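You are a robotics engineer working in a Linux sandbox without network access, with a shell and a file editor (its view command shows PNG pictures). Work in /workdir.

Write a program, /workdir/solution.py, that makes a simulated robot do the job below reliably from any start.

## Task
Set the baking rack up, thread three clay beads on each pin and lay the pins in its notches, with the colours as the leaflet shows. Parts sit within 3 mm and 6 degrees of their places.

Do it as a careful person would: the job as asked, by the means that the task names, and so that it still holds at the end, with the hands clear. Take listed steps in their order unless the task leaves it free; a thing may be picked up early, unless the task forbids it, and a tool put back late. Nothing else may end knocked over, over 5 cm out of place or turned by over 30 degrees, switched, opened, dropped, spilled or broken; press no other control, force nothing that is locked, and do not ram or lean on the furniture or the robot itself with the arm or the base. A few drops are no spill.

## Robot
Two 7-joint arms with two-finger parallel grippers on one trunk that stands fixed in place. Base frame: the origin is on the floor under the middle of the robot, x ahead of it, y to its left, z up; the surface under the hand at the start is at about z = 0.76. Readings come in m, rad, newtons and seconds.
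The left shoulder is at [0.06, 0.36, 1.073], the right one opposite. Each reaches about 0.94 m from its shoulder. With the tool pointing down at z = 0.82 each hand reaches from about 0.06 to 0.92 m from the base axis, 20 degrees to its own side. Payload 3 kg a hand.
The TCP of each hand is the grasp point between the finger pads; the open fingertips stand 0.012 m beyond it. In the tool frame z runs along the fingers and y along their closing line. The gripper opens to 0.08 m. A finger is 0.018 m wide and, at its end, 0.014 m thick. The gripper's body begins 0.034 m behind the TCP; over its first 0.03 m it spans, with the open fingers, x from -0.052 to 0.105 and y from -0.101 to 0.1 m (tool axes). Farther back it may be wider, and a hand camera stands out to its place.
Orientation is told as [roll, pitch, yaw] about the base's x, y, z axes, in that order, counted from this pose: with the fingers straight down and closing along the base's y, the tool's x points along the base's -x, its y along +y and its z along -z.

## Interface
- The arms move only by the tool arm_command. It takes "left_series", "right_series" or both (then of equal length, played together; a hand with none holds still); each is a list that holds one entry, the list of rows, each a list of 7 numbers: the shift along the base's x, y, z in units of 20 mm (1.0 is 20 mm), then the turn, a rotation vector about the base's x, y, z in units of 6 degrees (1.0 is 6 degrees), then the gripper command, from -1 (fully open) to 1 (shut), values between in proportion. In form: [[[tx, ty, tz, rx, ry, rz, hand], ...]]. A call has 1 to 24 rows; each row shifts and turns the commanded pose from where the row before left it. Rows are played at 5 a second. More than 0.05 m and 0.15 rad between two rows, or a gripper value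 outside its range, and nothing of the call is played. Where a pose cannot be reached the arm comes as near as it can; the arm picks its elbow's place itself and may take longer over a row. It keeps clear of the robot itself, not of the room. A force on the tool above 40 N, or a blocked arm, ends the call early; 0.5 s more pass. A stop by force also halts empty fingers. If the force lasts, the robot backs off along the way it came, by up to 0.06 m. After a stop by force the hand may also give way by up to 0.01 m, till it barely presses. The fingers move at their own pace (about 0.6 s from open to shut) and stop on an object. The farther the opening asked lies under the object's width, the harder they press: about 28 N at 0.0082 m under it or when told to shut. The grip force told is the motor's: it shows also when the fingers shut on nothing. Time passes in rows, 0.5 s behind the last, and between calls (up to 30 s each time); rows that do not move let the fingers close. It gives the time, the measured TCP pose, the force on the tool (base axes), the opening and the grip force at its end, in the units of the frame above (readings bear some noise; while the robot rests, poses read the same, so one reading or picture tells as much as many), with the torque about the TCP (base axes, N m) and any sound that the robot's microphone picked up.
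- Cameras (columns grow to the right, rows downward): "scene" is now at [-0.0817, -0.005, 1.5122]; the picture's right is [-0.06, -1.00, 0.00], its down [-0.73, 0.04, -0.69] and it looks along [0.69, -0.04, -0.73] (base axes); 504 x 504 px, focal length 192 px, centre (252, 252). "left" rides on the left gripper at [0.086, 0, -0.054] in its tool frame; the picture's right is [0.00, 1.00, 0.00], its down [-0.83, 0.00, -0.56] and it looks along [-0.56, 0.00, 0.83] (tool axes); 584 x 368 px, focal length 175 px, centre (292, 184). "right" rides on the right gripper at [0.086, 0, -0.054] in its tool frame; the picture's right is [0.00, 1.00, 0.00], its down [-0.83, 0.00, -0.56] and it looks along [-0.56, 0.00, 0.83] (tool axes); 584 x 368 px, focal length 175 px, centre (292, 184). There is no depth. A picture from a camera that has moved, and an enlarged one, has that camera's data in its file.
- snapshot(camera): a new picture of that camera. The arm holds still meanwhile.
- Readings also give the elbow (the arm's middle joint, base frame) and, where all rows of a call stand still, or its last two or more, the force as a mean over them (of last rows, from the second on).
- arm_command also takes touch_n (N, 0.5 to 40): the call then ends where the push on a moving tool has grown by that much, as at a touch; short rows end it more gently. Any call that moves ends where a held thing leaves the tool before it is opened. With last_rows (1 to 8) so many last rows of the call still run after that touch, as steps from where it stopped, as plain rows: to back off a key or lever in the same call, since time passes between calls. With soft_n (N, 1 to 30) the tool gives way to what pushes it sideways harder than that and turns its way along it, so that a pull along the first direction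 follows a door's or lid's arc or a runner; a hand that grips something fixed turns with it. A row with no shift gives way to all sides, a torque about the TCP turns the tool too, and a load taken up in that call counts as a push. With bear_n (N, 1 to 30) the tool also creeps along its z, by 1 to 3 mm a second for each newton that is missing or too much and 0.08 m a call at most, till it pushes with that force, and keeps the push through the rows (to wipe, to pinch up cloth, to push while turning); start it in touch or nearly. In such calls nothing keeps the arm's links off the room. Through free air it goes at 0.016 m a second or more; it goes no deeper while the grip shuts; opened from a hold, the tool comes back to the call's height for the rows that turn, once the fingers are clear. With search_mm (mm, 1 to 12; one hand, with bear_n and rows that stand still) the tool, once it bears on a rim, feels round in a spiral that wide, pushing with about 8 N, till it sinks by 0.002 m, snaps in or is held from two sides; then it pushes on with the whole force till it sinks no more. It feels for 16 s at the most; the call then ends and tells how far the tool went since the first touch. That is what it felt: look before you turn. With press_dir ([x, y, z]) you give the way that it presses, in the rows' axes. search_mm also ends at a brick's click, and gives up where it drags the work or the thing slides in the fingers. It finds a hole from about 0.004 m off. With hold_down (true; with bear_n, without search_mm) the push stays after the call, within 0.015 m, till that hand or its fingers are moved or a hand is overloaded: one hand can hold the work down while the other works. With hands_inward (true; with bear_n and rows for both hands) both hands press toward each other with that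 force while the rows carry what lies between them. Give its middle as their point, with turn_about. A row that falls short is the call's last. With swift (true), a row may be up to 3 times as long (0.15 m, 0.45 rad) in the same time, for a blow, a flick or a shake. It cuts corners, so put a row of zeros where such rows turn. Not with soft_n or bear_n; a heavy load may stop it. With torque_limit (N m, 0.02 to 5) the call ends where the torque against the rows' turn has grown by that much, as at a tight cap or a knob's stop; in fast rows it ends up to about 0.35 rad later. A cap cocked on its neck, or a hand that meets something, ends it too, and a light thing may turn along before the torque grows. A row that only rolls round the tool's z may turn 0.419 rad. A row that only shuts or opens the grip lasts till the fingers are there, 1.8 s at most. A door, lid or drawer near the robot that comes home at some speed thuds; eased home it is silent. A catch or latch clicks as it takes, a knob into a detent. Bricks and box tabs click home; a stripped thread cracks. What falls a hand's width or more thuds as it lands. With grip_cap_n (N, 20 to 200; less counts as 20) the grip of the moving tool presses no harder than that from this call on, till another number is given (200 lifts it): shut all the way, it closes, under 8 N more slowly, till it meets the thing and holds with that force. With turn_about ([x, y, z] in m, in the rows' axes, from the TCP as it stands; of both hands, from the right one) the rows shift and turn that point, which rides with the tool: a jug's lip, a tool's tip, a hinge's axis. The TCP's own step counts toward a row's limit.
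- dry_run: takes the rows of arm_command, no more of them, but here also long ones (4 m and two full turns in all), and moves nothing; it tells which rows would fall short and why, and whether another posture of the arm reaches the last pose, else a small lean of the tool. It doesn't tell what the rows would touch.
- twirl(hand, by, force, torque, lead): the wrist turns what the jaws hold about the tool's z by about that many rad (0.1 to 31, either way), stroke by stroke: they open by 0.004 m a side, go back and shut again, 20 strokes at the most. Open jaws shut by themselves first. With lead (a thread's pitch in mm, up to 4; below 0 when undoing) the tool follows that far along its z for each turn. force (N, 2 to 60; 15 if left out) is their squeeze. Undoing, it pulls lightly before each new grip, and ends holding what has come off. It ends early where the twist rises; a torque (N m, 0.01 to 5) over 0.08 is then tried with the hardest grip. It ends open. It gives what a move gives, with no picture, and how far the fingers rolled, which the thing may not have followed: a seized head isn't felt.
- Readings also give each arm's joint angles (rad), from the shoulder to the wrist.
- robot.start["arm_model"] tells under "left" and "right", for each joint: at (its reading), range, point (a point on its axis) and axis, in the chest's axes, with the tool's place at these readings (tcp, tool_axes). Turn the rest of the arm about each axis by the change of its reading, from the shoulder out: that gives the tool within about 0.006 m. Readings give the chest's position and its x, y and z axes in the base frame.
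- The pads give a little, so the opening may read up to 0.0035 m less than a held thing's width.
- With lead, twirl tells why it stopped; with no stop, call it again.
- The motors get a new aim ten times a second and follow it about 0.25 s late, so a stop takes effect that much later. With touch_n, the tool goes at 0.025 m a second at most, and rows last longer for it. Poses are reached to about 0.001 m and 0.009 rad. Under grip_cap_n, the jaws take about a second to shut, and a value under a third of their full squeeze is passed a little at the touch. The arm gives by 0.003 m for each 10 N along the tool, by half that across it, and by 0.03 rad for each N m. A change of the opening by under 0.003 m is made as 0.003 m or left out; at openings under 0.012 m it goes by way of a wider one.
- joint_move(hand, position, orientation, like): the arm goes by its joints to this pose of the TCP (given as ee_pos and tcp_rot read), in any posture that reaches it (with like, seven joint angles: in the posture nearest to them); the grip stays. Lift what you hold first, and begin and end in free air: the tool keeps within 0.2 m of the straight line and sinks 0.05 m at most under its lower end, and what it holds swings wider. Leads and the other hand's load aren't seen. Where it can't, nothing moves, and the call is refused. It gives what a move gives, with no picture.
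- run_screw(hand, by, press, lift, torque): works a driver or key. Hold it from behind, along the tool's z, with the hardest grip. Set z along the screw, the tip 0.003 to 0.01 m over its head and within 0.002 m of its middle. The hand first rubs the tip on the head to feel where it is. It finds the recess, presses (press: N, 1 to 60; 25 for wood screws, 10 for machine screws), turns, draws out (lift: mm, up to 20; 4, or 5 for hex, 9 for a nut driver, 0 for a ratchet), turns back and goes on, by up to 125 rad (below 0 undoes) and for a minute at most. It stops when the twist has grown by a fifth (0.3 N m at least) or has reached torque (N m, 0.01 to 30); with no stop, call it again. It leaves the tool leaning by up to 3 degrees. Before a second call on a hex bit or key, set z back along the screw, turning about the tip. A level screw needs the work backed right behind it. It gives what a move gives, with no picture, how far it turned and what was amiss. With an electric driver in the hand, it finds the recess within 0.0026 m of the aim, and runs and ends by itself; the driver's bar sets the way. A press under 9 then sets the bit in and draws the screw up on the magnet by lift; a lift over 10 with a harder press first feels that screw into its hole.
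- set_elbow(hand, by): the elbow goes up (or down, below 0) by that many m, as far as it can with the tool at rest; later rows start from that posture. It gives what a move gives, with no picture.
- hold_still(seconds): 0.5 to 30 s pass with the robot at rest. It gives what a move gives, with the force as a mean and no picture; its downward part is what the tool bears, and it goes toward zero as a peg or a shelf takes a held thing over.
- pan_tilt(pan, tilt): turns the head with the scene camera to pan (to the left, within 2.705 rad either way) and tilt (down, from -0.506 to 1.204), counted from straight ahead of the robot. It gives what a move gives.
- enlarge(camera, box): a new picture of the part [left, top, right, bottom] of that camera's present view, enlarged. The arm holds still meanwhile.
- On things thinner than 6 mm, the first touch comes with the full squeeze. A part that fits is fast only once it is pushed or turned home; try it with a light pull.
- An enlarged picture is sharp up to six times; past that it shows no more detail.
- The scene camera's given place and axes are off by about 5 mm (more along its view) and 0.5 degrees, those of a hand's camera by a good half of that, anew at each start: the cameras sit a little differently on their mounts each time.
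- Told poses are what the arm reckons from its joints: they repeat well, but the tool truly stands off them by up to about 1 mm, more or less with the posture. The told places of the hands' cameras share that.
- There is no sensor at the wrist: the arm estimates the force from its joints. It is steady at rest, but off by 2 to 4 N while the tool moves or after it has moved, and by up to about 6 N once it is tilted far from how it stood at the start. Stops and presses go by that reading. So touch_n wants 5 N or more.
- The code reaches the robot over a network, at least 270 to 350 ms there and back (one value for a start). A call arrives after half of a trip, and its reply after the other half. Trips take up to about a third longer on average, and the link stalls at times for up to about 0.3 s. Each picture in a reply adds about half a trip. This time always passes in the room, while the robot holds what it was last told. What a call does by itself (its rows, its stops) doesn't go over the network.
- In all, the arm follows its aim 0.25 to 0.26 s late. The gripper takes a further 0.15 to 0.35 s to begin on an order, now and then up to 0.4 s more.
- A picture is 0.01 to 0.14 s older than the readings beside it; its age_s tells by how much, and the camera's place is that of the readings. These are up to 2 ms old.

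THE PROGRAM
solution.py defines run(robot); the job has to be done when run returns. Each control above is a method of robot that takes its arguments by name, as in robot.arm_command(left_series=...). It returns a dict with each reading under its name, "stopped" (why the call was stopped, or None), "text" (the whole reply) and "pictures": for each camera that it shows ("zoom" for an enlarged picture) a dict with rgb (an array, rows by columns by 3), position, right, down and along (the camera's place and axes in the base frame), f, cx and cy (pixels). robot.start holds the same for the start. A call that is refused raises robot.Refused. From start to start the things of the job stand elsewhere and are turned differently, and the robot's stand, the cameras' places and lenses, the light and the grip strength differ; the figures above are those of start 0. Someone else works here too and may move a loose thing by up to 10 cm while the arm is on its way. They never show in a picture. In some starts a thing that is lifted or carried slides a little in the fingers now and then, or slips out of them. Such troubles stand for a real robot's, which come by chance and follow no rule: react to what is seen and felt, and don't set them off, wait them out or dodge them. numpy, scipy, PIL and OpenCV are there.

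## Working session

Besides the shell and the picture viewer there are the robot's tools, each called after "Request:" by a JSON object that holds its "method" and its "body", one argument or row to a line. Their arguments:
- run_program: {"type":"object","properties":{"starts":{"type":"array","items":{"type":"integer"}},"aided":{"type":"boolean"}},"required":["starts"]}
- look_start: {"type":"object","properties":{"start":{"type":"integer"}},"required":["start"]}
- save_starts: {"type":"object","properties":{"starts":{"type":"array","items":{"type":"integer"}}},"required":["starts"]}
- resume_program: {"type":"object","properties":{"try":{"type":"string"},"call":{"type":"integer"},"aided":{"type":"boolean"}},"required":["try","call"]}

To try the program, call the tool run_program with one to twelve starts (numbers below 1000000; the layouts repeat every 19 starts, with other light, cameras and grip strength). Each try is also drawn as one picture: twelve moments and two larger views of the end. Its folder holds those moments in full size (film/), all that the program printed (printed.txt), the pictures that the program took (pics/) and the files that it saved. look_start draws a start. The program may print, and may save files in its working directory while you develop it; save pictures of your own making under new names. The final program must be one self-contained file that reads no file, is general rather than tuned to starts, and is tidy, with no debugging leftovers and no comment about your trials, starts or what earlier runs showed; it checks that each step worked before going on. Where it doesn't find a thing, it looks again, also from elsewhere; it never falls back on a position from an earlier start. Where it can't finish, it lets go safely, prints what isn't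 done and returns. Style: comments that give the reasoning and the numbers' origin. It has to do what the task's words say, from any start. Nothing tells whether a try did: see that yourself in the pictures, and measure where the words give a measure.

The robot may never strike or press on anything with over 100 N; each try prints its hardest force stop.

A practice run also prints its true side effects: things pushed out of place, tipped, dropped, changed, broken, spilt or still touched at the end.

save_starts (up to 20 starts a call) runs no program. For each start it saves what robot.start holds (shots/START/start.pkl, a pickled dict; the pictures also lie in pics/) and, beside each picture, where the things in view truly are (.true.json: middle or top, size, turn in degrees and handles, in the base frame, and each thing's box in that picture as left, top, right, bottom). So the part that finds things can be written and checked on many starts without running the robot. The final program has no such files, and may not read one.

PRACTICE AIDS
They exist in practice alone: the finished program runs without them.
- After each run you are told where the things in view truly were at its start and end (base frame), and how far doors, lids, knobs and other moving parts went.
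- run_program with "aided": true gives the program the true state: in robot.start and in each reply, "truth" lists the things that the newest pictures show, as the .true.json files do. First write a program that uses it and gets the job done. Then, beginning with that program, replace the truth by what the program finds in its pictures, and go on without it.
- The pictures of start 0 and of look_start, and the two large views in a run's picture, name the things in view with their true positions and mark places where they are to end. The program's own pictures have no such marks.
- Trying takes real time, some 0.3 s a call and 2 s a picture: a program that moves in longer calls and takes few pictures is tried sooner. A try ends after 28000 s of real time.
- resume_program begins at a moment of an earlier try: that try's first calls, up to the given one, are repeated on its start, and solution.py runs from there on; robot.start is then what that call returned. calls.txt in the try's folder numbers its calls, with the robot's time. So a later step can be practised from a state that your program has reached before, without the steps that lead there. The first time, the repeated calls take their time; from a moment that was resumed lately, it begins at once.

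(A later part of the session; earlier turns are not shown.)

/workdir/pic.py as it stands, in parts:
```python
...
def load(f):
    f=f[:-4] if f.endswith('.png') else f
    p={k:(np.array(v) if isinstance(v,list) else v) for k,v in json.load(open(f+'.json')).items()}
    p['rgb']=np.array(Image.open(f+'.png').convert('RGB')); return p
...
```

```bash
cd /workdir; sed -n 300,560p src/h_job.py
```

```text
    def is_threaded(self, bead):
        middle, axis, _ = self.pins[bead.pin]
        place = middle + STACKED[bead.place] * axis
        along_block = self.board.yaw + np.pi / 2
        for attempt in range(3):
            self.view(place, 0.17, (45, 35), step=15 * DEG, unlike=[along_block] + [self.active.pose.yaw] * attempt)
            view = self.look(place, 20 * MM)
            found = fit_bead(view, bead.colour, [(place, axis)], np.diag([2, 2, 1.5]) * MM, 3 * DEG)
            if found and np.linalg.norm(found[0] - place) < 5 * MM and has_colour(view, found[0], bead.colour, self.colours):
                bead.threaded = True
                self.enter_pin(bead.pin, Skewer(middle, axis, STACKED[:bead.place + 1]))
                return True
        return False

    def shift_bead(self, bead, centre, axis):
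        """Move a bead from a cramped place to a free spot on the mat."""
        grasp = best(self.grasps(bead, centre, axis, any_way=True))
        if grasp is None:
            raise Trouble(f"no hand can get at {bead.name}")
        dbg('shift', bead.name, grasp.arm.name, round(grasp.pose.tilt / DEG), grasp.opening)
        arm, tilt = grasp.arm, grasp.pose.tilt
        held, _ = self.pick_bead(bead, grasp, centre, axis)
        things = np.concatenate(list(self.room.things.values()))
        spots = self.board.at(sheet(vec(0.1, -0.04, MAT + BEAD_LENGTH / 2), vec(0.15, 0, 0), vec(0, 0.1, 0), 20 * MM))
        spots = [spot for spot in spots.reshape(-1, 3) if not within(BASE, self.base.local(spot), 45 * MM)
                 and np.linalg.norm((things[:, :3] - spot)[:, :2], axis=1).min() > 45 * MM]
        spots.sort(key=lambda spot: np.linalg.norm(spot - self.board.origin))
        poses = (holding(held, spot, yaw, tilt) for spot in spots for yaw in self.yaws(arm, spot, 45 * DEG, self.board.yaw))
        pose = best((self.room.rate(arm, pose.moved(3 * MM * UP), 34 * MM), pose) for pose in poses)
        if pose is None:
            raise Trouble(f"there is no free spot for {bead.name}")
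        self.travel(arm, pose.moved(30 * MM * UP))
        arm.feel(pose.moved(-1 * MM * UP), step=3 * MM)
        self.enter_bead(bead, arm.p + arm.R @ held)
        self.let_go(34 * MM)

    # --- Pins --------------------------------------------------------------

    def in_notches(self, pin, shift=0.0):
        return self.base.at(shift, NOTCHES[pin], NOTCH_HEIGHT)

    def plan_pin(self, pin):
        """The arm, and its poses for taking a pin by its tip and for laying it."""
        opening, name = 18 * MM, ("pin", pin)
        middle, axis, _ = self.pins[pin]
        # The grasp point is so near the tip that the fingers stay outside the rack.
        reach = PIN_LENGTH / 2 - 5.5 * MM
        point, goal = middle + reach * axis, self.in_notches(pin, reach + 0.5 * MM)
        rack = [name, ("side", 0)]

        # With the camera on the collar's side it sees the held pin well; the other way round is for need.
        stances = (0, 45, 1), (0, 35, 1), (0, 55, 0.95), (0, 25, 0.9), (0, 15, 0.8), (180, -15, 0.6), (180, -25, 0.6)

        def options():
            for (about, tilt, worth), arm in itertools.product(stances, self.by_preference()):
                about, tilt = about * DEG, tilt * DEG
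                puts = (Pose(goal, yaw, tilt) for yaw in self.yaws(arm, goal, 2 * np.pi, self.base.yaw + about))
                put = best((self.room.rate(arm, pose, opening, rack), pose) for pose in puts)
                ways = (15 * DEG, self.board.yaw) if axis[2] > 0.99 else (2 * np.pi, heading(axis) + about)
                for yaw in self.yaws(arm, point, *ways) if put else ():
                    take = Pose(point, yaw, tilt + wrap(about - np.arctan2(axis[2], axis @ level(yaw))))
                    rating = both(*(self.room.rate(arm, pose, opening, rack) for pose in (take, put)))
                    yield rating and rating * worth, (arm, take, put)

        choice = best(options())
        if choice is None:
            raise Trouble(f"no hand can carry the {PIN_NAMES[pin]} pin to the rack")
        choice[0].opening = opening
        return choice

    def pin_in_hand(self, pin, held):
        """Measure a held pin anew, since it may have slid out a little or sagged; all in tool axes."""
        arm = self.active
        view = self.look(arm.p + skewer_balls(held)[:, :3] @ arm.R.T, 15 * MM)
        guesses = [Skewer(arm.p + R @ (held.middle - out * held.axis), R @ held.axis, held.beads)
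                   for R in (arm.R @ turn(vec(0, sag, 0)) for sag in vec(0, -7, -14, 7) * DEG)
                   for out in vec(0, 5, 10) * MM]
        seen = fit_skewer(view, self.colours[pin], guesses, vec(3 * MM, 1.5 * MM, 3 * MM, 1.5 * DEG, 4 * DEG, 0.5 * MM))
        if seen is None:
            raise Trouble(f"the {PIN_NAMES[pin]} pin is not to be seen in the hand")
        dbg('  pin in hand', ((arm.R.T @ (seen.middle - arm.p) - held.middle) / MM).round(1), ((arm.R.T @ seen.axis - held.axis) / DEG).round(1))
        return Skewer(arm.R.T @ (seen.middle - arm.p), arm.R.T @ seen.axis, seen.beads)

    def stand_pin(self, pin, held):
        """Put a held pin into its hole in the block."""
        arm, hole = self.active, self.board.at(PIN_FEET[pin])

        def pose(yaw, foot):
            return holding(held.middle - PIN_LENGTH / 2 * held.axis, foot, yaw, -np.arctan2(-held.axis[0], -held.axis[2]))

        yaw = best((self.room.rate(arm, pose(yaw, hole), 18 * MM, [("pin", pin)]), (yaw,))
                   for yaw in self.yaws(arm, hole, 15 * DEG, self.board.yaw))
        if yaw is None:
            raise Trouble(f"the hand cannot stand the {PIN_NAMES[pin]} pin in the block")
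        yaw, = yaw
        self.travel(arm, pose(yaw, hole + 45 * MM * UP))
        held = self.pin_in_hand(pin, held)
        depth = PIN_BLOCK[2] - PIN_FEET[pin, 2]
        # The pointed foot finds the hole from 1.6 mm off, so these tries cover 6 mm all round.
        for aside in [2.5 * MM * ring * level(2 * np.pi * k / n) for ring, n in enumerate((1, 6, 12)) for k in range(n)]:
            arm.settle(pose(yaw, hole + aside + (depth + 6 * MM) * UP))
            arm.feel(pose(yaw, hole + aside))
            dbg('  stand', ((arm.p - pose(yaw, hole).p) / MM).round(1))
            if arm.p[2] < pose(yaw, hole).p[2] + depth / 2:
                return self.enter_pin(pin, Skewer(hole + PIN_LENGTH / 2 * UP, UP, STACKED[:len(held.beads)]))
            arm.move(arm.pose.moved(6 * MM * UP), step=3 * MM)
        raise Trouble(f"the {PIN_NAMES[pin]} pin does not go into its hole")

    def carry_pin(self, pin):
        """Take a threaded pin by its tip, turn it level and lay it in its notches."""
        arm, take, put = self.plan_pin(pin)
        dbg('pin', pin, arm.name, round(take.tilt / DEG))
        base, (middle, axis, beads) = self.base, self.pins[pin]
        self.travel(arm, take.moved(35 * MM * UP))
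        self.take(arm, take, 2 * MM, 7 * MM)
        held = Skewer(arm.R.T @ (middle - arm.p), arm.R.T @ axis, beads)
        self.lifted.add(pin)

        def lay_it(_):
            nonlocal held
            self.hover(base, put, 35 * MM)
            held = self.pin_in_hand(pin, held)
            axis = arm.R @ held.axis
            yaw = arm.pose.yaw + wrap(self.base.yaw - heading(axis))
            tilt = arm.pose.tilt + np.arctan(axis[2] / (axis @ level(arm.pose.yaw)))

            def pose(shift, rise):
                return holding(held.middle, self.in_notches(pin, shift) + rise * UP, yaw, tilt)

            # It goes down 3 mm to the right, where collar and beads have equal room, and slides home at the bottom.
            arm.settle(pose(3 * MM, 22 * MM))
            touched = arm.feel(pose(3 * MM, 1.5 * MM))
            if arm.p[2] > pose(3 * MM, 6 * MM).p[2]:
                raise Trouble(f"the {PIN_NAMES[pin]} pin does not go into its notches")
            arm.resync()
            arm.feel(pose(0.3 * MM, 0.5 * MM), step=1 * MM)
            dbg('  lay touched', touched, (self.base.R.T @ (arm.p - pose(0.3 * MM, 0.5 * MM).p) / MM).round(1), arm.force)

        self.lift(("pin", pin), skewer_balls(self.pins[pin])[:, :3], BEAD_RADIUS, 40 * MM, lambda: self.stand_pin(pin, held))
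        self.deliver(lay_it)
        self.enter_pin(pin, Skewer(self.in_notches(pin), self.base.R[:, 0], STACKED))
        self.let_go()

    def measure_laid(self, pin):
        """A pin that lies in its notches with the right beads on it, in the base's frame; or None."""
        # Seen aslant from the front or the back, a pin that rides high stands out as well.
        for slants in (30, 20), (10, 40):
            self.view(self.in_notches(pin), 0.16, slants, self.base.yaw + np.pi / 2, np.pi)
            if not self.see_base():
                self.find_base()
                continue
            base = self.base
            view = self.look([self.in_notches(pin, way * PIN_LENGTH / 2) for way in (-1, 1)], 15 * MM)
            guesses = [Skewer(base.at(shift, NOTCHES[pin], NOTCH_HEIGHT), base.R[:, 0], STACKED + slide)
                       for shift in vec(0, 4, -4) * MM for slide in vec(0, 3.5, 7) * MM]
            seen = fit_skewer(view, self.colours[pin], guesses, vec(2 * MM, 1.5 * MM, 1 * MM, 1.5 * DEG, 1.5 * DEG, 2 * MM))
            if seen and all(has_colour(view, seen.middle + along * seen.axis, colour, self.colours)
                            for along, colour in zip(seen.beads, self.colours[pin])):
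                self.enter_pin(pin, seen)
                seen = Skewer(base.local(seen.middle), seen.axis @ base.R, seen.beads)
                dbg('  laid', pin, ((seen.middle - vec(0, NOTCHES[pin], NOTCH_HEIGHT)) / MM).round(1), (seen.axis[1:] / DEG).round(1), ((seen.middle[0] + seen.beads - BEAD_PLACES) / MM).round(1))
                return seen
        return None

    def slide_beads(self, pin, place, shift):
        """Slide a bead along its pin; it pushes those in its way."""
        # Between the beads of two pins there are 18 mm, which leaves a finger 2 mm on either side.
        opening, rack = 26 * MM, [("pin", k) for k in range(3)] + [("side", 0), ("side", 1)]
        middle, axis, beads = self.pins[pin]
        centre = middle + beads[place] * axis - BEAD_SAG * UP
        # Toward the middle of the rack the fingers keep farther from the sides.
        point = centre + 7 * MM * UP + (1 - place) * 2 * MM * axis
        poses = ((arm, Pose(point, yaw, tilt * DEG)) for tilt in (0, 10, -10) for arm in self.by_preference()
                 for yaw in self.yaws(arm, centre, np.pi, self.base.yaw))
        choice = best((self.room.rate(arm, pose, opening, rack), (arm, pose)) for arm, pose in poses)
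        if choice is None:
            raise Trouble(f"no hand can get at the beads of the {PIN_NAMES[pin]} pin")
        arm, pose = choice
        arm.opening = opening
        self.travel(arm, pose.moved(45 * MM * UP))
        found = fit_bead(self.look(centre, 20 * MM), self.colours[pin, place], [(centre, axis)], np.diag([2, 2, 0.7]) * MM, 2 * DEG)
        dbg('  slide', place, round(shift / MM, 1), arm.name, found and (self.base.R.T @ (found[0] - centre) / MM).round(1))
        self.take(arm, pose.moved((found[0] - centre) * vec(1, 1, 0)) if found else pose, 17 * MM, 26 * MM)
        start = arm.p
        touched = arm.feel(arm.pose.moved(shift * axis), step=1 * MM, touch=8)
        dbg('  slid', touched, (self.base.R.T @ (arm.p - start) / MM).round(1), arm.force)
        self.let_go()

    def lay(self, pin):
        """Lay a threaded pin in its notches, with its beads where the leaflet draws them."""
        self.laid.discard(pin)
        seen = self.measure_laid(pin) if pin in self.lifted else None
        if seen is None:
            self.find_base()
            self.measure_pin(pin)
            return self.carry_pin(pin)
        # The limits leave room within the tolerance for the play in slots and notches.
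        off = seen.middle - vec(0, NOTCHES[pin], NOTCH_HEIGHT)
        if abs(off[0]) > 1.8 * MM or np.linalg.norm(off) > TOLERANCE or seen.axis[0] < np.cos(3 * DEG):
            return self.carry_pin(pin)
        # The beads came down against the collar, and the leaflet has them up to 4 mm from there.
        short = BEAD_PLACES - seen.beads - off[0] / 2
        if np.abs(short).max() + abs(off[0]) / 2 < 2.1 * MM:
            self.laid.add(pin)
            return True
        way = np.sign(short[np.abs(short).argmax()])
        stray = np.flatnonzero(way * short > 0.8 * MM)
        self.slide_beads(pin, stray[0 if way > 0 else -1], short[stray].mean())

    # --- All of it ---------------------------------------------------------

    def insist(self, step, *arguments):
        """Repeat a step until it sees its work done."""
        if self.room:
            self.room.mishaps.clear()
        for _ in range(10):
            try:
                self.clear_hand()
                if step(*arguments):
                    return
            except (Trouble, self.robot.Refused) as trouble:
                self.note(trouble)
        raise Trouble("a step keeps failing")

    def do(self):
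        for step in self.calibrate, self.find_kit, self.read_colours, self.survey:
            self.insist(step)
        for side in range(2):
            self.insist(self.mount_side, side)
        for bead in self.beads:
            self.insist(self.thread, bead)
        # Work on one pin may disturb the others, so the first two are looked at again.
        for pin in 0, 1, 2, 0, 1:
            self.insist(self.lay, pin)

    def withdraw(self):
        """Leave the work with empty hands."""
        if self.active:
            self.park(self.active)
        return True

    def undone(self):
        yield from (f"side {side + 1} is not in the base" for side in range(2) if side not in self.mounted)
        if not self.beads:
            yield "no bead is threaded"
        yield from (f"{bead.name} is not threaded" for bead in self.beads if not bead.threaded)
        yield from (f"the {name} pin is not laid" for pin, name in enumerate(PIN_NAMES) if pin not in self.laid)


def run(robot):
    job = Job(robot)
    for part in job.do, lambda: job.insist(job.withdraw):
        try:
            part()
        except Trouble as trouble:
            print(f"Giving up: {trouble}.")
    undone = list(job.undone())
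    print(f"Not done: {'; '.join(undone)}." if undone else "The rack is set up and all three pins lie in it.")
```

```bash
cd /workdir; ls runs/025* | head -40; grep -v -E "bead fit|pin fit|side fit|base fit|  in hand|thread tilt" runs/025_start60/dbg.txt | cut -c1-200 | head -120
```

```text
runs/025_start1:
calls.txt
dbg.txt
film
film.png
fits.pkl
log.pkl
pics
printed.txt
solution.py

runs/025_start45:
calls.txt
dbg.txt
film
film.png
fits.pkl
log.pkl
pics
printed.txt
solution.py

runs/025_start50:
calls.txt
dbg.txt
film
film.png
fits.pkl
log.pkl
pics
printed.txt
solution.py

runs/025_start53:
calls.txt
dbg.txt
film
film.png
fits.pkl
log.pkl
  untwist right [-0.5 -0.9 -0.6  2.5 -0.5  1.5  0.5]
   board fit [0.81 1.   1.  ]
   board fit [0.81 0.99 1.  ]
   leaflet [0.2 0.1 0.3 0.5 0.1 0.2 0.3 0.2 0.4]
  base [-0.3  0.9 -0.3] -0.0
  side 0 at [-1.   0.5 -0.9] [ 0.4 -0.1 -0.4]
side 0 left 0 [ 39. -32.  20.]
  base [-0.2  0.9 -0.7] -0.1
  insert rim 9.4 [-0.   0.   7.5] [-0.4  0.2  0.9]
  searched [ 1.3 -9.9 -0.7] [ 1.2 -8.3  3.7]
  miss 6.8 0.6
  base [ 1.  -8.9 -0.5] 0.9
  side 0 at [ 0.2 -0.3 -0.2] [-0.  -0.8  0. ]
  base [ 1.  -8.7 -0.4] 0.9
  side 1 at [-0.2  0.6 -0.9] [-0.6 -2.2 -0.1]
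side 1 left 0 [-39. -52.  20.]
  base [ 1.3 -8.7 -0.2] 0.9
  insert rim 9.7 [ 0.   0.1 -0.4] [-0.4  1.   3.3]
  base [ 1.2 -8.8 -0.6] 1.0
  side 1 at [-0.8  0.3 -0.4] [ 0.1 -0.7 -0.1]
bead 1 of the far pin left tilt 16 open 0.04
bead 2 of the far pin left tilt -16 open 0.04
bead 3 of the far pin right tilt 35 open 0.04
  untwist left [-0.3 -1.1 -0.7  2.5 -0.6  1.6  0.6]
  untwist right [-0.4 -1.  -0.7  2.5 -0.5  1.5  0.6]
  untwist right [-1.5 -0.7  0.1  2.5  0.1  1.4 -0.1]
bead 1 of the middle pin left tilt 0 open 0.04
  untwist right [-1.3 -0.7 -0.   2.5 -0.   1.4  0. ]
bead 2 of the middle pin right tilt 35 open 0.04
  untwist left [-1.1 -0.7 -0.2  2.5 -0.1  1.4  0.1]
  untwist right [-0.5 -0.9 -0.6  2.5 -0.5  1.5  0.5]
  miss 3.8 0.4
  untwist right [-1.5 -0.7  0.1  2.5  0.1  1.4 -0.1]
bead 3 of the middle pin left tilt 0 open 0.04
  untwist right [-1.3 -0.7 -0.   2.5 -0.   1.4  0. ]
  untwist left [-1.8 -0.8  0.4  2.5  0.3  1.4 -0.3]
  untwist left [-2.9  1.6  2.4  2.4 -0.9  2.1  1. ]
bead 1 of the near pin left tilt -8 open 0.03
bead 2 of the near pin left tilt 35 open 0.03
  untwist left [-2.9  1.5  2.4  2.4 -0.9  2.1  1. ]
  miss 402.9 57.8
TROUBLE the left hand does not reach its pose 769.7 [-0.104 -0.5    0.261]
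  dry left hand would fall short: row 2, 3, 4 (row 2: joint 5, 6 at its end (1 is at the shoulder); short by 0.197 m
  dry left hand would fall short: row 2, 3, 4 (row 2: joint 5, 6 at its end (1 is at the shoulder); short by 0.197 m
  dry left hand would fall short: row 2, 3, 4, 5, 6, 7 (row 2: joint 5, 6 at its end (1 is at the shoulder); short b
  dry left hand would fall short: row 2, 3, 4 (row 2: joint 5, 6 at its end (1 is at the shoulder); short by 0.197 m
  dry left hand would fall short: row 2, 3, 4, 5, 6, 7 (row 2: joint 5, 6 at its end (1 is at the shoulder); short b
  dry left hand would fall short: row 2, 3, 4 (row 2: joint 5, 6 at its end (1 is at the shoulder); short by 0.197 m
  dry left hand would fall short: row 2, 3, 4, 5, 6, 7 (row 2: joint 5, 6 at its end (1 is at the shoulder); short b
  dry left hand would fall short: row 1, 2, 3, 4 (row 1: joint 5, 6 at its end (1 is at the shoulder); short by 0.07
  dry left hand would fall short: row 1, 2, 3, 4, 5, 6, 7 (row 1: joint 5, 6 at its end (1 is at the shoulder); shor
  dry left hand would fall short: row 2, 3, 4 (row 2: joint 5, 6 at its end (1 is at the shoulder); short by 0.197 m
  dry left hand would fall short: row 2, 3, 4 (row 2: joint 5, 6 at its end (1 is at the shoulder); short by 0.197 m
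  dry left hand would fall short: row 2, 3, 4, 5, 6, 7 (row 2: joint 5, 6 at its end (1 is at the shoulder); short b
  dry left hand would fall short: row 2, 3, 4 (row 2: joint 5, 6 at its end (1 is at the shoulder); short by 0.197 m
  dry left hand would fall short: row 2, 3, 4, 5, 6, 7 (row 2: joint 5, 6 at its end (1 is at the shoulder); short b
  dry left hand would fall short: row 2, 3, 4 (row 2: joint 5, 6 at its end (1 is at the shoulder); short by 0.197 m
  dry left hand would fall short: row 2, 3, 4, 5, 6, 7 (row 2: joint 5, 6 at its end (1 is at the shoulder); short b
  dry left hand would fall short: row 1, 2, 3, 4 (row 1: joint 5, 6 at its end (1 is at the shoulder); short by 0.07
  dry left hand would fall short: row 1, 2, 3, 4, 5, 6, 7 (row 1: joint 5, 6 at its end (1 is at the shoulder); shor
  dry left hand would fall short: row 2, 3, 4 (row 2: joint 5, 6 at its end (1 is at the shoulder); short by 0.197 m
  dry left hand would fall short: row 2, 3, 4 (row 2: joint 5, 6 at its end (1 is at the shoulder); short by 0.197 m
  dry left hand would fall short: row 2, 3, 4, 5, 6, 7 (row 2: joint 5, 6 at its end (1 is at the shoulder); short b
  dry left hand would fall short: row 2, 3, 4 (row 2: joint 5, 6 at its end (1 is at the shoulder); short by 0.197 m
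  dry left hand would fall short: row 2, 3, 4, 5, 6, 7 (row 2: joint 5, 6 at its end (1 is at the shoulder); short b
  dry left hand would fall short: row 2, 3, 4 (row 2: joint 5, 6 at its end (1 is at the shoulder); short by 0.197 m
  dry left hand would fall short: row 2, 3, 4, 5, 6, 7 (row 2: joint 5, 6 at its end (1 is at the shoulder); short b
  dry left hand would fall short: row 1, 2, 3, 4 (row 1: joint 5, 6 at its end (1 is at the shoulder); short by 0.07
  dry left hand would fall short: row 1, 2, 3, 4, 5, 6, 7 (row 1: joint 5, 6 at its end (1 is at the shoulder); shor
  dry left hand would fall short: row 2, 3, 4 (row 2: joint 5, 6 at its end (1 is at the shoulder); short by 0.197 m
  dry left hand would fall short: row 2, 3, 4 (row 2: joint 5, 6 at its end (1 is at the shoulder); short by 0.197 m
  dry left hand would fall short: row 2, 3, 4, 5, 6, 7 (row 2: joint 5, 6 at its end (1 is at the shoulder); short b
  dry left hand would fall short: row 2, 3, 4 (row 2: joint 5, 6 at its end (1 is at the shoulder); short by 0.197 m
  dry left hand would fall short: row 2, 3, 4, 5, 6, 7 (row 2: joint 5, 6 at its end (1 is at the shoulder); short b
  dry left hand would fall short: row 2, 3, 4 (row 2: joint 5, 6 at its end (1 is at the shoulder); short by 0.197 m
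  dry left hand would fall short: row 2, 3, 4, 5, 6, 7 (row 2: joint 5, 6 at its end (1 is at the shoulder); short b
  dry left hand would fall short: row 1, 2, 3, 4 (row 1: joint 5, 6 at its end (1 is at the shoulder); short by 0.07
  dry left hand would fall short: row 1, 2, 3, 4, 5, 6, 7 (row 1: joint 5, 6 at its end (1 is at the shoulder); shor
TROUBLE no hand can look there 769.7 [-0.104 -0.5    0.261]
  dry left hand would fall short: row 2, 3, 4 (row 2: joint 5, 6 at its end (1 is at the shoulder); short by 0.197 m
  dry left hand would fall short: row 2, 3, 4 (row 2: joint 5, 6 at its end (1 is at the shoulder); short by 0.197 m
  dry left hand would fall short: row 2, 3, 4, 5, 6, 7 (row 2: joint 5, 6 at its end (1 is at the shoulder); short b
  dry left hand would fall short: row 2, 3, 4 (row 2: joint 5, 6 at its end (1 is at the shoulder); short by 0.197 m
  dry left hand would fall short: row 2, 3, 4, 5, 6, 7 (row 2: joint 5, 6 at its end (1 is at the shoulder); short b
  dry left hand would fall short: row 2, 3, 4 (row 2: joint 5, 6 at its end (1 is at the shoulder); short by 0.197 m
  dry left hand would fall short: row 2, 3, 4, 5, 6, 7 (row 2: joint 5, 6 at its end (1 is at the shoulder); short b
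  dry left hand would fall short: row 1, 2, 3, 4 (row 1: joint 5, 6 at its end (1 is at the shoulder); short by 0.07
  dry left hand would fall short: row 1, 2, 3, 4, 5, 6, 7 (row 1: joint 5, 6 at its end (1 is at the shoulder); shor
  dry left hand would fall short: row 2, 3, 4 (row 2: joint 5, 6 at its end (1 is at the shoulder); short by 0.197 m
  dry left hand would fall short: row 2, 3, 4 (row 2: joint 5, 6 at its end (1 is at the shoulder); short by 0.197 m
  dry left hand would fall short: row 2, 3, 4, 5, 6, 7 (row 2: joint 5, 6 at its end (1 is at the shoulder); short b
  dry left hand would fall short: row 2, 3, 4 (row 2: joint 5, 6 at its end (1 is at the shoulder); short by 0.197 m
  dry left hand would fall short: row 2, 3, 4, 5, 6, 7 (row 2: joint 5, 6 at its end (1 is at the shoulder); short b
  dry left hand would fall short: row 2, 3, 4 (row 2: joint 5, 6 at its end (1 is at the shoulder); short by 0.197 m
  dry left hand would fall short: row 2, 3, 4, 5, 6, 7 (row 2: joint 5, 6 at its end (1 is at the shoulder); short b
  dry left hand would fall short: row 1, 2, 3, 4 (row 1: joint 5, 6 at its end (1 is at the shoulder); short by 0.07
  dry left hand would fall short: row 1, 2, 3, 4, 5, 6, 7 (row 1: joint 5, 6 at its end (1 is at the shoulder); shor
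  dry left hand would fall short: row 2, 3, 4 (row 2: joint 5, 6 at its end (1 is at the shoulder); short by 0.197 m
  dry left hand would fall short: row 2, 3, 4 (row 2: joint 5, 6 at its end (1 is at the shoulder); short by 0.197 m
  dry left hand would fall short: row 2, 3, 4, 5, 6, 7 (row 2: joint 5, 6 at its end (1 is at the shoulder); short b
  dry left hand would fall short: row 2, 3, 4 (row 2: joint 5, 6 at its end (1 is at the shoulder); short by 0.197 m
  dry left hand would fall short: row 2, 3, 4, 5, 6, 7 (row 2: joint 5, 6 at its end (1 is at the shoulder); short b
  dry left hand would fall short: row 2, 3, 4 (row 2: joint 5, 6 at its end (1 is at the shoulder); short by 0.197 m
  dry left hand would fall short: row 2, 3, 4, 5, 6, 7 (row 2: joint 5, 6 at its end (1 is at the shoulder); short b
  dry left hand would fall short: row 1, 2, 3, 4 (row 1: joint 5, 6 at its end (1 is at the shoulder); short by 0.07
  dry left hand would fall short: row 1, 2, 3, 4, 5, 6, 7 (row 1: joint 5, 6 at its end (1 is at the shoulder); shor
  dry left hand would fall short: row 2, 3, 4 (row 2: joint 5, 6 at its end (1 is at the shoulder); short by 0.197 m
  dry left hand would fall short: row 2, 3, 4 (row 2: joint 5, 6 at its end (1 is at the shoulder); short by 0.197 m
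  dry left hand would fall short: row 2, 3, 4, 5, 6, 7 (row 2: joint 5, 6 at its end (1 is at the shoulder); short b
  dry left hand would fall short: row 2, 3, 4 (row 2: joint 5, 6 at its end (1 is at the shoulder); short by 0.197 m
  dry left hand would fall short: row 2, 3, 4, 5, 6, 7 (row 2: joint 5, 6 at its end (1 is at the shoulder); short b
  dry left hand would fall short: row 2, 3, 4 (row 2: joint 5, 6 at its end (1 is at the shoulder); short by 0.197 m
  dry left hand would fall short: row 2, 3, 4, 5, 6, 7 (row 2: joint 5, 6 at its end (1 is at the shoulder); short b
  dry left hand would fall short: row 1, 2, 3, 4 (row 1: joint 5, 6 at its end (1 is at the shoulder); short by 0.07
  dry left hand would fall short: row 1, 2, 3, 4, 5, 6, 7 (row 1: joint 5, 6 at its end (1 is at the shoulder); shor
TROUBLE no hand can look there 769.7 [-0.104 -0.5    0.261]
  dry left hand would fall short: row 2, 3, 4 (row 2: joint 5, 6 at its end (1 is at the shoulder); short by 0.197 m
  dry left hand would fall short: row 2, 3, 4 (row 2: joint 5, 6 at its end (1 is at the shoulder); short by 0.197 m
  dry left hand would fall short: row 2, 3, 4, 5, 6, 7 (row 2: joint 5, 6 at its end (1 is at the shoulder); short b
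  dry left hand would fall short: row 2, 3, 4 (row 2: joint 5, 6 at its end (1 is at the shoulder); short by 0.197 m
```

```bash
cd /workdir; cat t_log.py; python3 - <<'E'
import pickle,numpy as np
log=pickle.load(open('runs/025_start60/log.pkl','rb'))
print(len(log), type(log[0]), log[5].keys() if isinstance(log[5],dict) else len(log[5]))
E
cat rec.py
```

```text
import sys,pickle,numpy as np
np.set_printoptions(suppress=True,linewidth=200)
run,a,b=sys.argv[1],int(sys.argv[2]),int(sys.argv[3])
log=pickle.load(open(run+'/log.pkl','rb')); h='left'
for i,(n,kw,r) in enumerate(log):
    if 'right_series' in kw: h='right'
    if 'left_series' in kw: h='left'
    if not a<=i<=b: continue
    if n=='arm_command':
        rows=np.array(kw[h+'_series'][0])
        print(i,'t%.1f'%r['time_s'],h[0],len(rows),'d',(rows[:,:3].sum(0)*20).round(1),'g%.2f'%rows[-1,6],kw.get('touch_n',''),'p',np.round(r[h+'_ee_pos'],4),'w',r[h+'_gripper_width'],r[h+'_gripper_force'],'F',r[h+'_wrist_force'],(r['stopped'] or '')[:70],r.get('sound',''))
    else: print(i,n,kw.get('camera',''))
778 <class 'tuple'> 3

import pickle as _pk, traceback as _tb
_job=run
class _Rec:
    def __init__(s,r):
        s._r=r; s.start=r.start; s.Refused=r.Refused; s.log=[]; s._add('start',{},r.start)
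    def _add(s,name,kw,rep):
        o={k:v for k,v in rep.items() if k!='pictures'}
        o['pictures']={c:{k:v for k,v in p.items() if k!='rgb'} for c,p in rep.get('pictures',{}).items()}
        s.log.append((name,kw,o))
    def __getattr__(s,n):
        def f(**kw):
            rep=getattr(s._r,n)(**kw); s._add(n,kw,rep)
            if rep.get('stopped') and 'as was asked' not in rep['stopped']: dbg('STOP call',len(s.log)-1,rep['stopped'][:90])
            return rep
        return f
def run(robot):
    r=_Rec(robot)
    try: _job(r)
    except Exception: dbg(_tb.format_exc()); print(_tb.format_exc()[-300:])
    finally: _pk.dump(r.log,open('log.pkl','wb')); _pk.dump(_fits,open('fits.pkl','wb')); open('dbg.txt','w').write('\n'.join(_log)+'\n')
_fits=[]; _vi={}
def _key(v): return (v.position.tobytes(),v.f,v.centre.tobytes())
_look=Eye.look
def _look2(s,*a,**k):
    v=_look(s,*a,**k); _vi[_key(v)]=(len(s.arm.robot.log)-1,s.grey); return v
Eye.look=_look2
def _enc(a):
    if isinstance(a,View): return ('V',_vi.get(_key(a)),tuple(a[1:]))
    if isinstance(a,(Plate,Skewer,Frame)): return (type(a).__name__,tuple(a))
    if isinstance(a,list): return [_enc(x) for x in a]
    return a
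def _wrap(f):
    def g(*a,**k):
        r=f(*a,**k); _fits.append((f.__name__,[_enc(x) for x in a],k,_enc(r))); return r
    return g
fit_bead,fit_skewer,fit_side,fit_base,fit_board,fit_standing_pin=map(_wrap,(fit_bead,fit_skewer,fit_side,fit_base,fit_board,fit_standing_pin))
```

```bash
cd /workdir; python3 - <<'E'
import pickle,numpy as np
np.set_printoptions(suppress=True,linewidth=220)
log=pickle.load(open('runs/025_start60/log.pkl','rb'))
for i,(n,kw,r) in enumerate(log):
    if 'time_s' in r and 660<r['time_s']<770 and n!='dry_run':
        s=''
        if n=='arm_command':
            h='left' if 'left_series' in kw else 'right'
            rows=np.array(kw[h+'_series'][0]); s='%s %d d %s rot %s'%(h[0],len(rows),(rows[:,:3].sum(0)*20).round(0),(rows[:,3:6].sum(0)*6).round(0))
        if n=='joint_move': s=str(np.round(kw['like'],2))+kw['hand']
        if n!='enlarge': print(i,n[:5],'%.0f'%r['time_s'],s,np.round(r['left_ee_pos'],3),np.round(r['left_joint angles'],1),r['text'][:0],(r['stopped'] or '')[:50])
for i,(n,kw,r) in enumerate(log):
    if n=='joint_move' and r['time_s']>600: print(i,r['text'][:400])
print(log[0][2]['arm_model']['left']['range'])
E
```

```text
337 arm_c 661 l 24 d [ 574. -548. -265.] rot [  8.  -8. -60.] [0.719 0.131 0.888] [-0.3  0.8  0.8  1.7 -0.9  0.8  1.1]  
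340 arm_c 665 l 11 d [-11.  -4. -59.] rot [-2.  3. 30.] [0.708 0.126 0.83 ] [-0.2  0.9  0.7  1.6 -0.8  0.9  1.6]  
342 arm_c 668 l 2 d [-0. -0.  0.] rot [0. 0. 0.] [0.708 0.126 0.83 ] [-0.2  0.9  0.7  1.6 -0.8  0.9  1.7]  
343 arm_c 669 l 2 d [-0. -1. -0.] rot [-0.  0. -0.] [0.707 0.125 0.83 ] [-0.2  0.9  0.7  1.6 -0.8  0.9  1.6]  
344 arm_c 670 l 2 d [ 0.  1. -1.] rot [-0. -0.  0.] [0.707 0.125 0.829] [-0.2  0.9  0.7  1.6 -0.8  0.9  1.6]  
345 arm_c 673 l 12 d [  0.   0. -45.] rot [0. 0. 0.] [0.707 0.126 0.784] [-0.2  0.9  0.6  1.6 -0.9  0.8  1.7]  
346 arm_c 675 l 2 d [-0.  0.  0.] rot [-0. -0.  0.] [0.707 0.126 0.785] [-0.2  0.9  0.6  1.6 -0.9  0.8  1.7]  
347 arm_c 676 l 2 d [0. 0. 0.] rot [0. 0. 0.] [0.707 0.126 0.785] [-0.2  0.9  0.6  1.6 -0.9  0.8  1.7]  
348 arm_c 678 l 7 d [ 0.  0. 25.] rot [0. 0. 0.] [0.707 0.126 0.81 ] [-0.2  0.9  0.7  1.6 -0.9  0.9  1.7]  
350 arm_c 681 l 9 d [ 55.  44. 149.] rot [ 13. -13.   0.] [0.762 0.17  0.959] [-0.1  0.7  0.6  1.6 -1.   1.   1.7]  
353 arm_c 685 l 10 d [ 3. -7.  0.] rot [ -0.   0. -45.] [0.765 0.163 0.959] [-0.4  0.7  0.8  1.7 -1.   0.6  1. ]  
357 arm_c 690 l 6 d [-13.  -0. -26.] rot [ 0. 19.  0.] [0.752 0.163 0.933] [-0.4  0.8  0.9  1.6 -0.8  1.   0.7]  
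358 arm_c 692 l 3 d [ -0.  -0. -14.] rot [ 0. -0. -0.] [0.752 0.163 0.92 ] [-0.4  0.8  0.9  1.6 -0.8  0.9  0.7]  
359 arm_c 693 l 2 d [ 0.  0. -1.] rot [ 0.  0. -0.] [0.752 0.163 0.918] [-0.4  0.8  0.8  1.6 -0.8  1.   0.7]  
360 arm_c 696 l 12 d [  0.   0. -22.] rot [0. 0. 0.] [0.752 0.163 0.896] [-0.4  0.9  0.8  1.6 -0.8  0.9  0.7]  
361 arm_c 698 l 2 d [0. 0. 0.] rot [0. 0. 0.] [0.752 0.163 0.896] [-0.4  0.9  0.8  1.6 -0.8  0.9  0.7]  
362 arm_c 700 l 4 d [ 0.  0. 40.] rot [0. 0. 0.] [0.752 0.163 0.937] [-0.4  0.8  0.9  1.6 -0.8  1.   0.7]  
364 arm_c 702 l 6 d [-15.   0. -13.] rot [ -0. -19.  -0.] [0.737 0.163 0.923] [-0.4  0.7  0.7  1.8 -1.1  0.5  1.1]  
367 arm_c 706 l 9 d [-208.  -65.  -35.] rot [  2.  15. -15.] [0.529 0.098 0.888] [-0.6  0.5  1.   2.3 -0.9  0.5  0.9]  
370 arm_c 713 l 22 d [-384.  581.  265.] rot [-5.  9. 90.] [0.146 0.679 1.152] [-2.9  1.5  2.4  2.4 -0.9  2.1  1. ]  
371 joint 719 [-1.31 -0.74 -0.    2.52 -0.    1.35 -0.  ]left [0.146 0.679 1.153] [-1.3 -0.7 -0.   2.5 -0.   1.4  0. ]  
373 arm_c 724 l 22 d [ 372. -575. -331.] rot [-35.   1.  27.] [0.518 0.105 0.822] [-0.5  0.6  1.   2.4  1.   0.   1.1]  
375 arm_c 727 l 2 d [ 0. -1.  0.] rot [-0.  0.  0.] [0.519 0.105 0.822] [-0.5  0.6  1.   2.4  1.   0.   1.1]  
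376 arm_c 728 l 2 d [-1. -0. -0.] rot [0. 0. 0.] [0.517 0.104 0.822] [-0.5  0.6  1.   2.4  1.   0.   1.1]  
377 arm_c 729 l 2 d [1. 0. 0.] rot [-0. -0. -0.] [0.518 0.105 0.823] [-0.5  0.6  1.   2.4  1.   0.   1.1]  
378 arm_c 732 l 12 d [  0.   0. -45.] rot [0. 0. 0.] [0.518 0.104 0.778] [-0.5  0.8  0.9  2.4  0.9 -0.1  1.1]  
379 arm_c 734 l 2 d [-0. -0. -1.] rot [ 0. -0.  0.] [0.518 0.104 0.778] [-0.5  0.8  0.9  2.4  0.9 -0.1  1.1]  
380 arm_c 735 l 2 d [-1. -0. -1.] rot [ 0. -0.  0.] [0.517 0.105 0.777] [-0.5  0.8  0.9  2.4  0.9 -0.1  1.1]  
381 arm_c 736 l 2 d [ 1. -0.  0.] rot [-0.  0.  0.] [0.518 0.104 0.777] [-0.4  0.8  0.9  2.4  0.9 -0.1  1.1]  
382 arm_c 738 l 2 d [0. 0. 0.] rot [0. 0. 0.] [0.518 0.104 0.777] [-0.4  0.8  0.9  2.4  0.9 -0.1  1.1]  
383 arm_c 740 l 7 d [ 0.  0. 25.] rot [0. 0. 0.] [0.518 0.104 0.803] [-0.4  0.7  0.9  2.4  1.  -0.   1.1]  
385 arm_c 744 l 14 d [243.  67. 156.] rot [ 60.  -9. -42.] [0.762 0.171 0.959] [ 0.4  0.6 -0.1  1.5 -0.5  1.   1.7]  
388 arm_c 748 l 10 d [ 4. -6.  0.] rot [  0.  -0. -45.] [0.766 0.165 0.959] [ 0.2  0.5  0.1  1.7 -0.6  0.5  1. ]  
392 arm_c 754 l 11 d [-14.   1. -28.] rot [ -4. -28. -45.] [0.751 0.166 0.93 ] [ 0.3  0.7 -0.2  1.9 -0.8 -0.6  0.6]  
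393 arm_c 756 l 3 d [ -1.  -0. -14.] rot [ 0.  0. -0.] [0.75  0.166 0.917] [ 0.2  0.7 -0.1  1.9 -0.8 -0.6  0.5]  
394 arm_c 757 l 2 d [ 0.  0. -1.] rot [-0. -0.  0.] [0.75  0.166 0.916] [ 0.2  0.7 -0.1  1.9 -0.8 -0.6  0.5]  
395 arm_c 760 l 12 d [  0.   0. -22.] rot [0. 0. 0.] [0.751 0.166 0.894] [ 0.1  0.7 -0.   1.9 -0.7 -0.6  0.4]  
396 arm_c 762 l 2 d [0. 0. 0.] rot [0. 0. 0.] [0.751 0.166 0.894] [ 0.1  0.7 -0.   1.9 -0.7 -0.6  0.4]  
397 arm_c 764 l 4 d [ 0.  0. 40.] rot [0. 0. 0.] [0.75  0.166 0.934] [ 0.1  0.7  0.   2.  -0.7 -0.5  0.4]  
399 arm_c 770 l 24 d [-605.  513.  219.] rot [-18.  44. 105.] [0.441 0.428 1.044] [-0.1 -0.2  0.1  2.4  2.9 -0.6 -2.6]  
327 time_s: 632.8
left_ee_pos: [0.1459, 0.6792, 1.1528]
left_tcp_rot: [-0.002, 0.002, 1.311]
left_wrist_force: [-0.8, -0.4, 0.4]
left_wrist_torque: [0.22, -0.06, -0.05]
left_gripper_width: 0.0339
left_gripper_force: 0.1
left_joint angles: [-1.276, -0.731, -0.026, 2.522, -0.016, 1.353, 0.019]
left_elbow: [0.0142, 0.2169, 1.363]
right_ee_pos: [0.1458, -0.6792, 1.1532]
right_tcp_rot: [-0.002, 0.005, -1.3
335 time_s: 654.6
left_ee_pos: [0.1454, 0.6787, 1.1529]
left_tcp_rot: [0.002, 0.002, 1.311]
left_wrist_force: [-0.3, -0.6, -0.9]
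left_wrist_torque: [0.17, 0.03, -0.17]
left_gripper_width: 0.0339
left_gripper_force: 0.1
left_joint angles: [-1.276, -0.733, -0.024, 2.524, -0.019, 1.353, 0.021]
left_elbow: [0.0141, 0.217, 1.3629]
right_ee_pos: [0.1455, -0.6787, 1.1532]
right_tcp_rot: [-0.002, 0.005, -1.31
371 time_s: 718.8
left_ee_pos: [0.1459, 0.6789, 1.1531]
left_tcp_rot: [0.004, -0.003, 1.313]
left_wrist_force: [0.5, 0.0, 0.0]
left_wrist_torque: [0.15, 0.04, -0.21]
left_gripper_width: 0.0296
left_gripper_force: 0.0
left_joint angles: [-1.279, -0.737, -0.021, 2.525, -0.017, 1.351, 0.021]
left_elbow: [0.0149, 0.216, 1.362]
right_ee_pos: [0.1455, -0.6787, 1.1532]
right_tcp_rot: [-0.002, 0.005, -1.313]

[[-2.86234, 2.86234], [-1.72788, 1.72788], [-2.86234, 2.86234], [0.10472, 3.03687], [-2.86234, 2.86234], [-0.57596, 3.12414], [-3.64774, 2.07694]]
```

```bash
cd /workdir; python3 - <<'E'
import pickle,numpy as np
log=pickle.load(open('runs/025_start60/log.pkl','rb'))
t=log[0][2]['truth']
print(type(t))
import json
print(json.dumps(t)[:2500])
E
cat runs/025_start60/printed.txt | tail -5; ls runs/025_start60/film; cat t_truth.py
```

```text
<class 'list'>
[{"name": "notched rack side", "centre": [0.884, 0.198, 0.797], "size": [0.005, 0.12, 0.048], "yaw": -135.0, "tilt": 0, "foot_top_z": [0.773, 0.821]}, {"name": "notched rack side", "centre": [0.856, 0.17, 0.797], "size": [0.005, 0.12, 0.048], "yaw": -135.0, "tilt": 0, "foot_top_z": [0.773, 0.821]}, {"name": "bead pin", "centre": [0.757, 0.163, 0.835], "size": [0.015, 0.015, 0.125], "yaw": -135.0, "tilt": 0, "foot_top_z": [0.773, 0.898]}, {"name": "clay bead", "centre": [0.797, 0.171, 0.779], "size": [0.022, 0.022, 0.02], "yaw": 51.0, "tilt": 0, "foot_top_z": [0.769, 0.789]}, {"name": "clay bead", "centre": [0.622, 0.05, 0.779], "size": [0.022, 0.022,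 0.02], "yaw": 28.0, "tilt": 0, "foot_top_z": [0.769, 0.789]}, {"name": "clay bead", "centre": [0.359, -0.135, 0.77], "size": [0.022, 0.022, 0.02], "yaw": 168.0, "tilt": 90, "foot_top_z": [0.756, 0.785]}, {"name": "bead pin", "centre": [0.803, 0.117, 0.835], "size": [0.015, 0.015, 0.125], "yaw": -135.0, "tilt": 0, "foot_top_z": [0.773, 0.898]}, {"name": "clay bead", "centre": [0.487, -0.237, 0.77], "size": [0.022, 0.022, 0.02], "yaw": -97.0, "tilt": 180, "foot_top_z": [0.76, 0.78]}, {"name": "clay bead", "centre": [0.405, -0.013, 0.77], "size": [0.022, 0.022, 0.02], "yaw": 55.0, "tilt": 90, "foot_top_z": [0.756, 0.785]}, {"name": "clay bead", "centre": [0.535, -0.073, 0.779], "size": [0.022, 0.022, 0.02], "yaw": -9.0, "tilt": 0, "foot_top_z": [0.769, 0.789]}, {"name": "bead pin", "centre": [0.849, 0.071, 0.835], "size": [0.015, 0.015, 0.125], "yaw": -135.0, "tilt": 0, "foot_top_z": [0.773, 0.898]}, {"name": "clay bead", "centre": [0.71, 0.129, 0.779], "size": [0.022, 0.022, 0.02], "yaw": 24.0, "tilt": 0, "foot_top_z": [0.769, 0.789]}, {"name": "clay bead", "centre": [0.518, 0.101, 0.77], "size": [0.022, 0.022, 0.02], "yaw": -168.0, "tilt": 90, "foot_top_z": [0.756, 0.785]}, {"name": "clay bead", "centre": [0.541, 0.036, 0.779], "size": [0.022, 0.022, 0.02], "yaw": -5.0, "tilt": 0, "foot_top_z": [0.769, 0.789]}, {"name": "baking rack base", "centre": [0.721, 0.0, 0.776], "size": [0.12, 0.144, 0.014], "yaw": -135.0, "tilt": 0, "foot_top_z": [0.769, 0.783]}, {"name": "bead board", "centre": [0.693, 0.028, 0.775], "size": [0.6, 0.3, 0.031], "yaw": -135.0, "tilt": 0, "foot_top_z": [0.76, 0.791]}]
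Trying again: the left hand has no clear route.
Trying again: the left hand has no clear route.
Trying again: the left hand has no clear route.
Giving up: a step keeps failing.
Not done: bead 2 of the near pin is not threaded; bead 3 of the near pin is not threaded; the far pin is not laid; the middle pin is not laid; the near pin is not laid.
00_0s.png
01_47s.png
02_78s.png
03_120s.png
04_154s.png
05_222s.png
06_276s.png
07_391s.png
08_494s.png
09_682s.png
10_797s.png
11_921s.png
import sys,pickle,numpy as np
run,name,a,b=sys.argv[1],sys.argv[2],float(sys.argv[3]),float(sys.argv[4])
log=pickle.load(open(run+'/log.pkl','rb')); last=None
for i,(n,kw,r) in enumerate(log):
    if 'time_s' in r and a<r['time_s']<b:
        k=[(t['centre'],t['tilt']) for t in r.get('truth',[]) if name in t['name']]
        print(i,r['time_s'],n[:7],k if k!=last else '', (r.get('stopped') or '')[:60]); last=k
```

View /workdir/runs/025_start60/film.png

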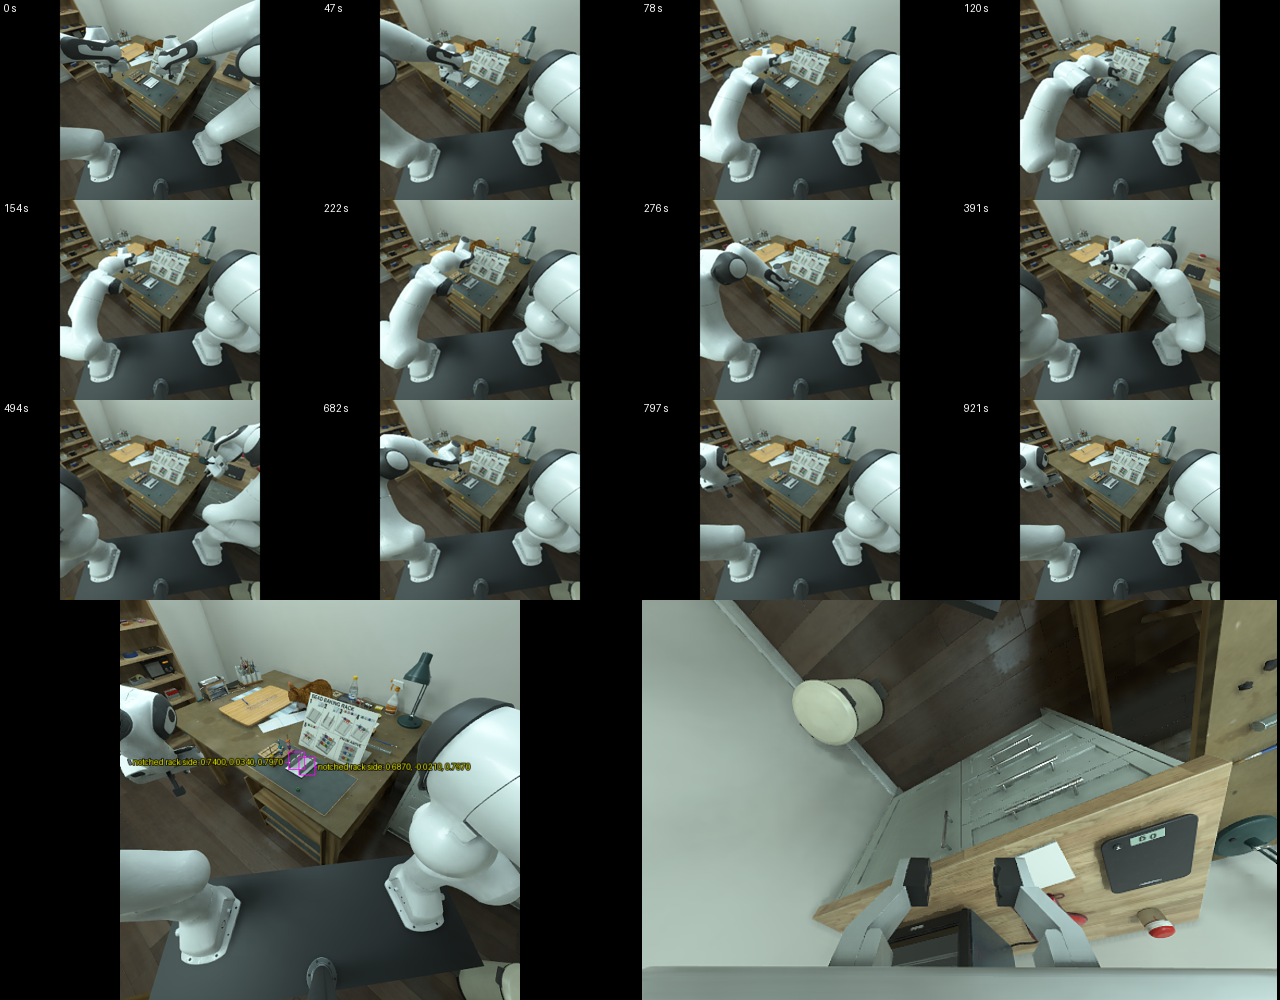

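```bash
cd /workdir; head -20 runs/025_start63/dbg.txt | cut -c1-150; python3 t_truth.py runs/025_start63 side 100 150 | cut -c1-220; ls runs/025_start63/film
```

```text
  untwist right [-0.6 -0.9 -0.5  2.5 -0.4  1.4  0.4]
   board fit [0.8  0.99 0.98]
   board fit [0.8  0.96 0.98]
   leaflet [0.3 0.2 0.3 0.4 0.1 0.4 0.4 0.2 0.4]
  untwist left [-0.1 -1.2 -0.8  2.5 -0.7  1.7  0.8]
  untwist right [-1.  -0.8 -0.3  2.5 -0.2  1.4  0.2]
  untwist right [-2.9  1.6  2.4  2.4 -0.9  2.1  1. ]
   base fit [1.   1.   0.95]
  base [-1.1  0.2 -0.6] 0.0
   side fit [0.73 0.31 0.15 0.07 0.11 0.27 0.13 0.09 0.12]
  side 0 at [-0.8 -0.3 -1.1] [ 0.1 -0.2 -0.2]
side 0 left 0 [38. 32. 20.]
  untwist right [-1.7 -0.8  0.3  2.5  0.2  1.4 -0.2]
   base fit [0.92 1.   0.42]
  base [-0.8  0.2  0.4] -0.2
  insert rim 8.7 [0.3 0.4 8.1] [-1.6 -1.3 -0.7]
STOP call 76 stopped in row 2 (left hand): it sank and bears again, or is held from two sides; the comm
  searched [-0.2 -0.3 -1.1] [-0.3 -1.   0.6]
   base fit [0.92 1.   0.71]
  base [-0.8  0.6  1.5] 0.1
48 103.9 arm_com [([0.635, 0.265, 0.797], 0), ([0.635, 0.225, 0.797], 0)] 
49 107.5 arm_com  
52 112.7 arm_com  
55 119.7 arm_com  
56 123.9 arm_com  
57 125.6 joint_m  
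59 131.6 arm_com  
60 132.8 arm_com  
61 135.9 arm_com  
62 137.1 arm_com  
63 138.3 arm_com  
64 139.9 arm_com [([0.635, 0.265, 0.797], 0), ([0.635, 0.224, 0.797], 0)] 
65 142.6 arm_com [([0.635, 0.265, 0.797], 0), ([0.635, 0.224, 0.831], 0)] 
67 146.9 arm_com [([0.635, 0.265, 0.797], 0), ([0.661, -0.029, 0.852], 0)] 
69 149.3 arm_com [([0.635, 0.265, 0.797], 0), ([0.661, -0.022, 0.828], 0)] 
00_0s.png
01_27s.png
02_65s.png
03_89s.png
04_120s.png
05_149s.png
06_218s.png
07_273s.png
08_344s.png
09_429s.png
10_590s.png
11_683s.png
```

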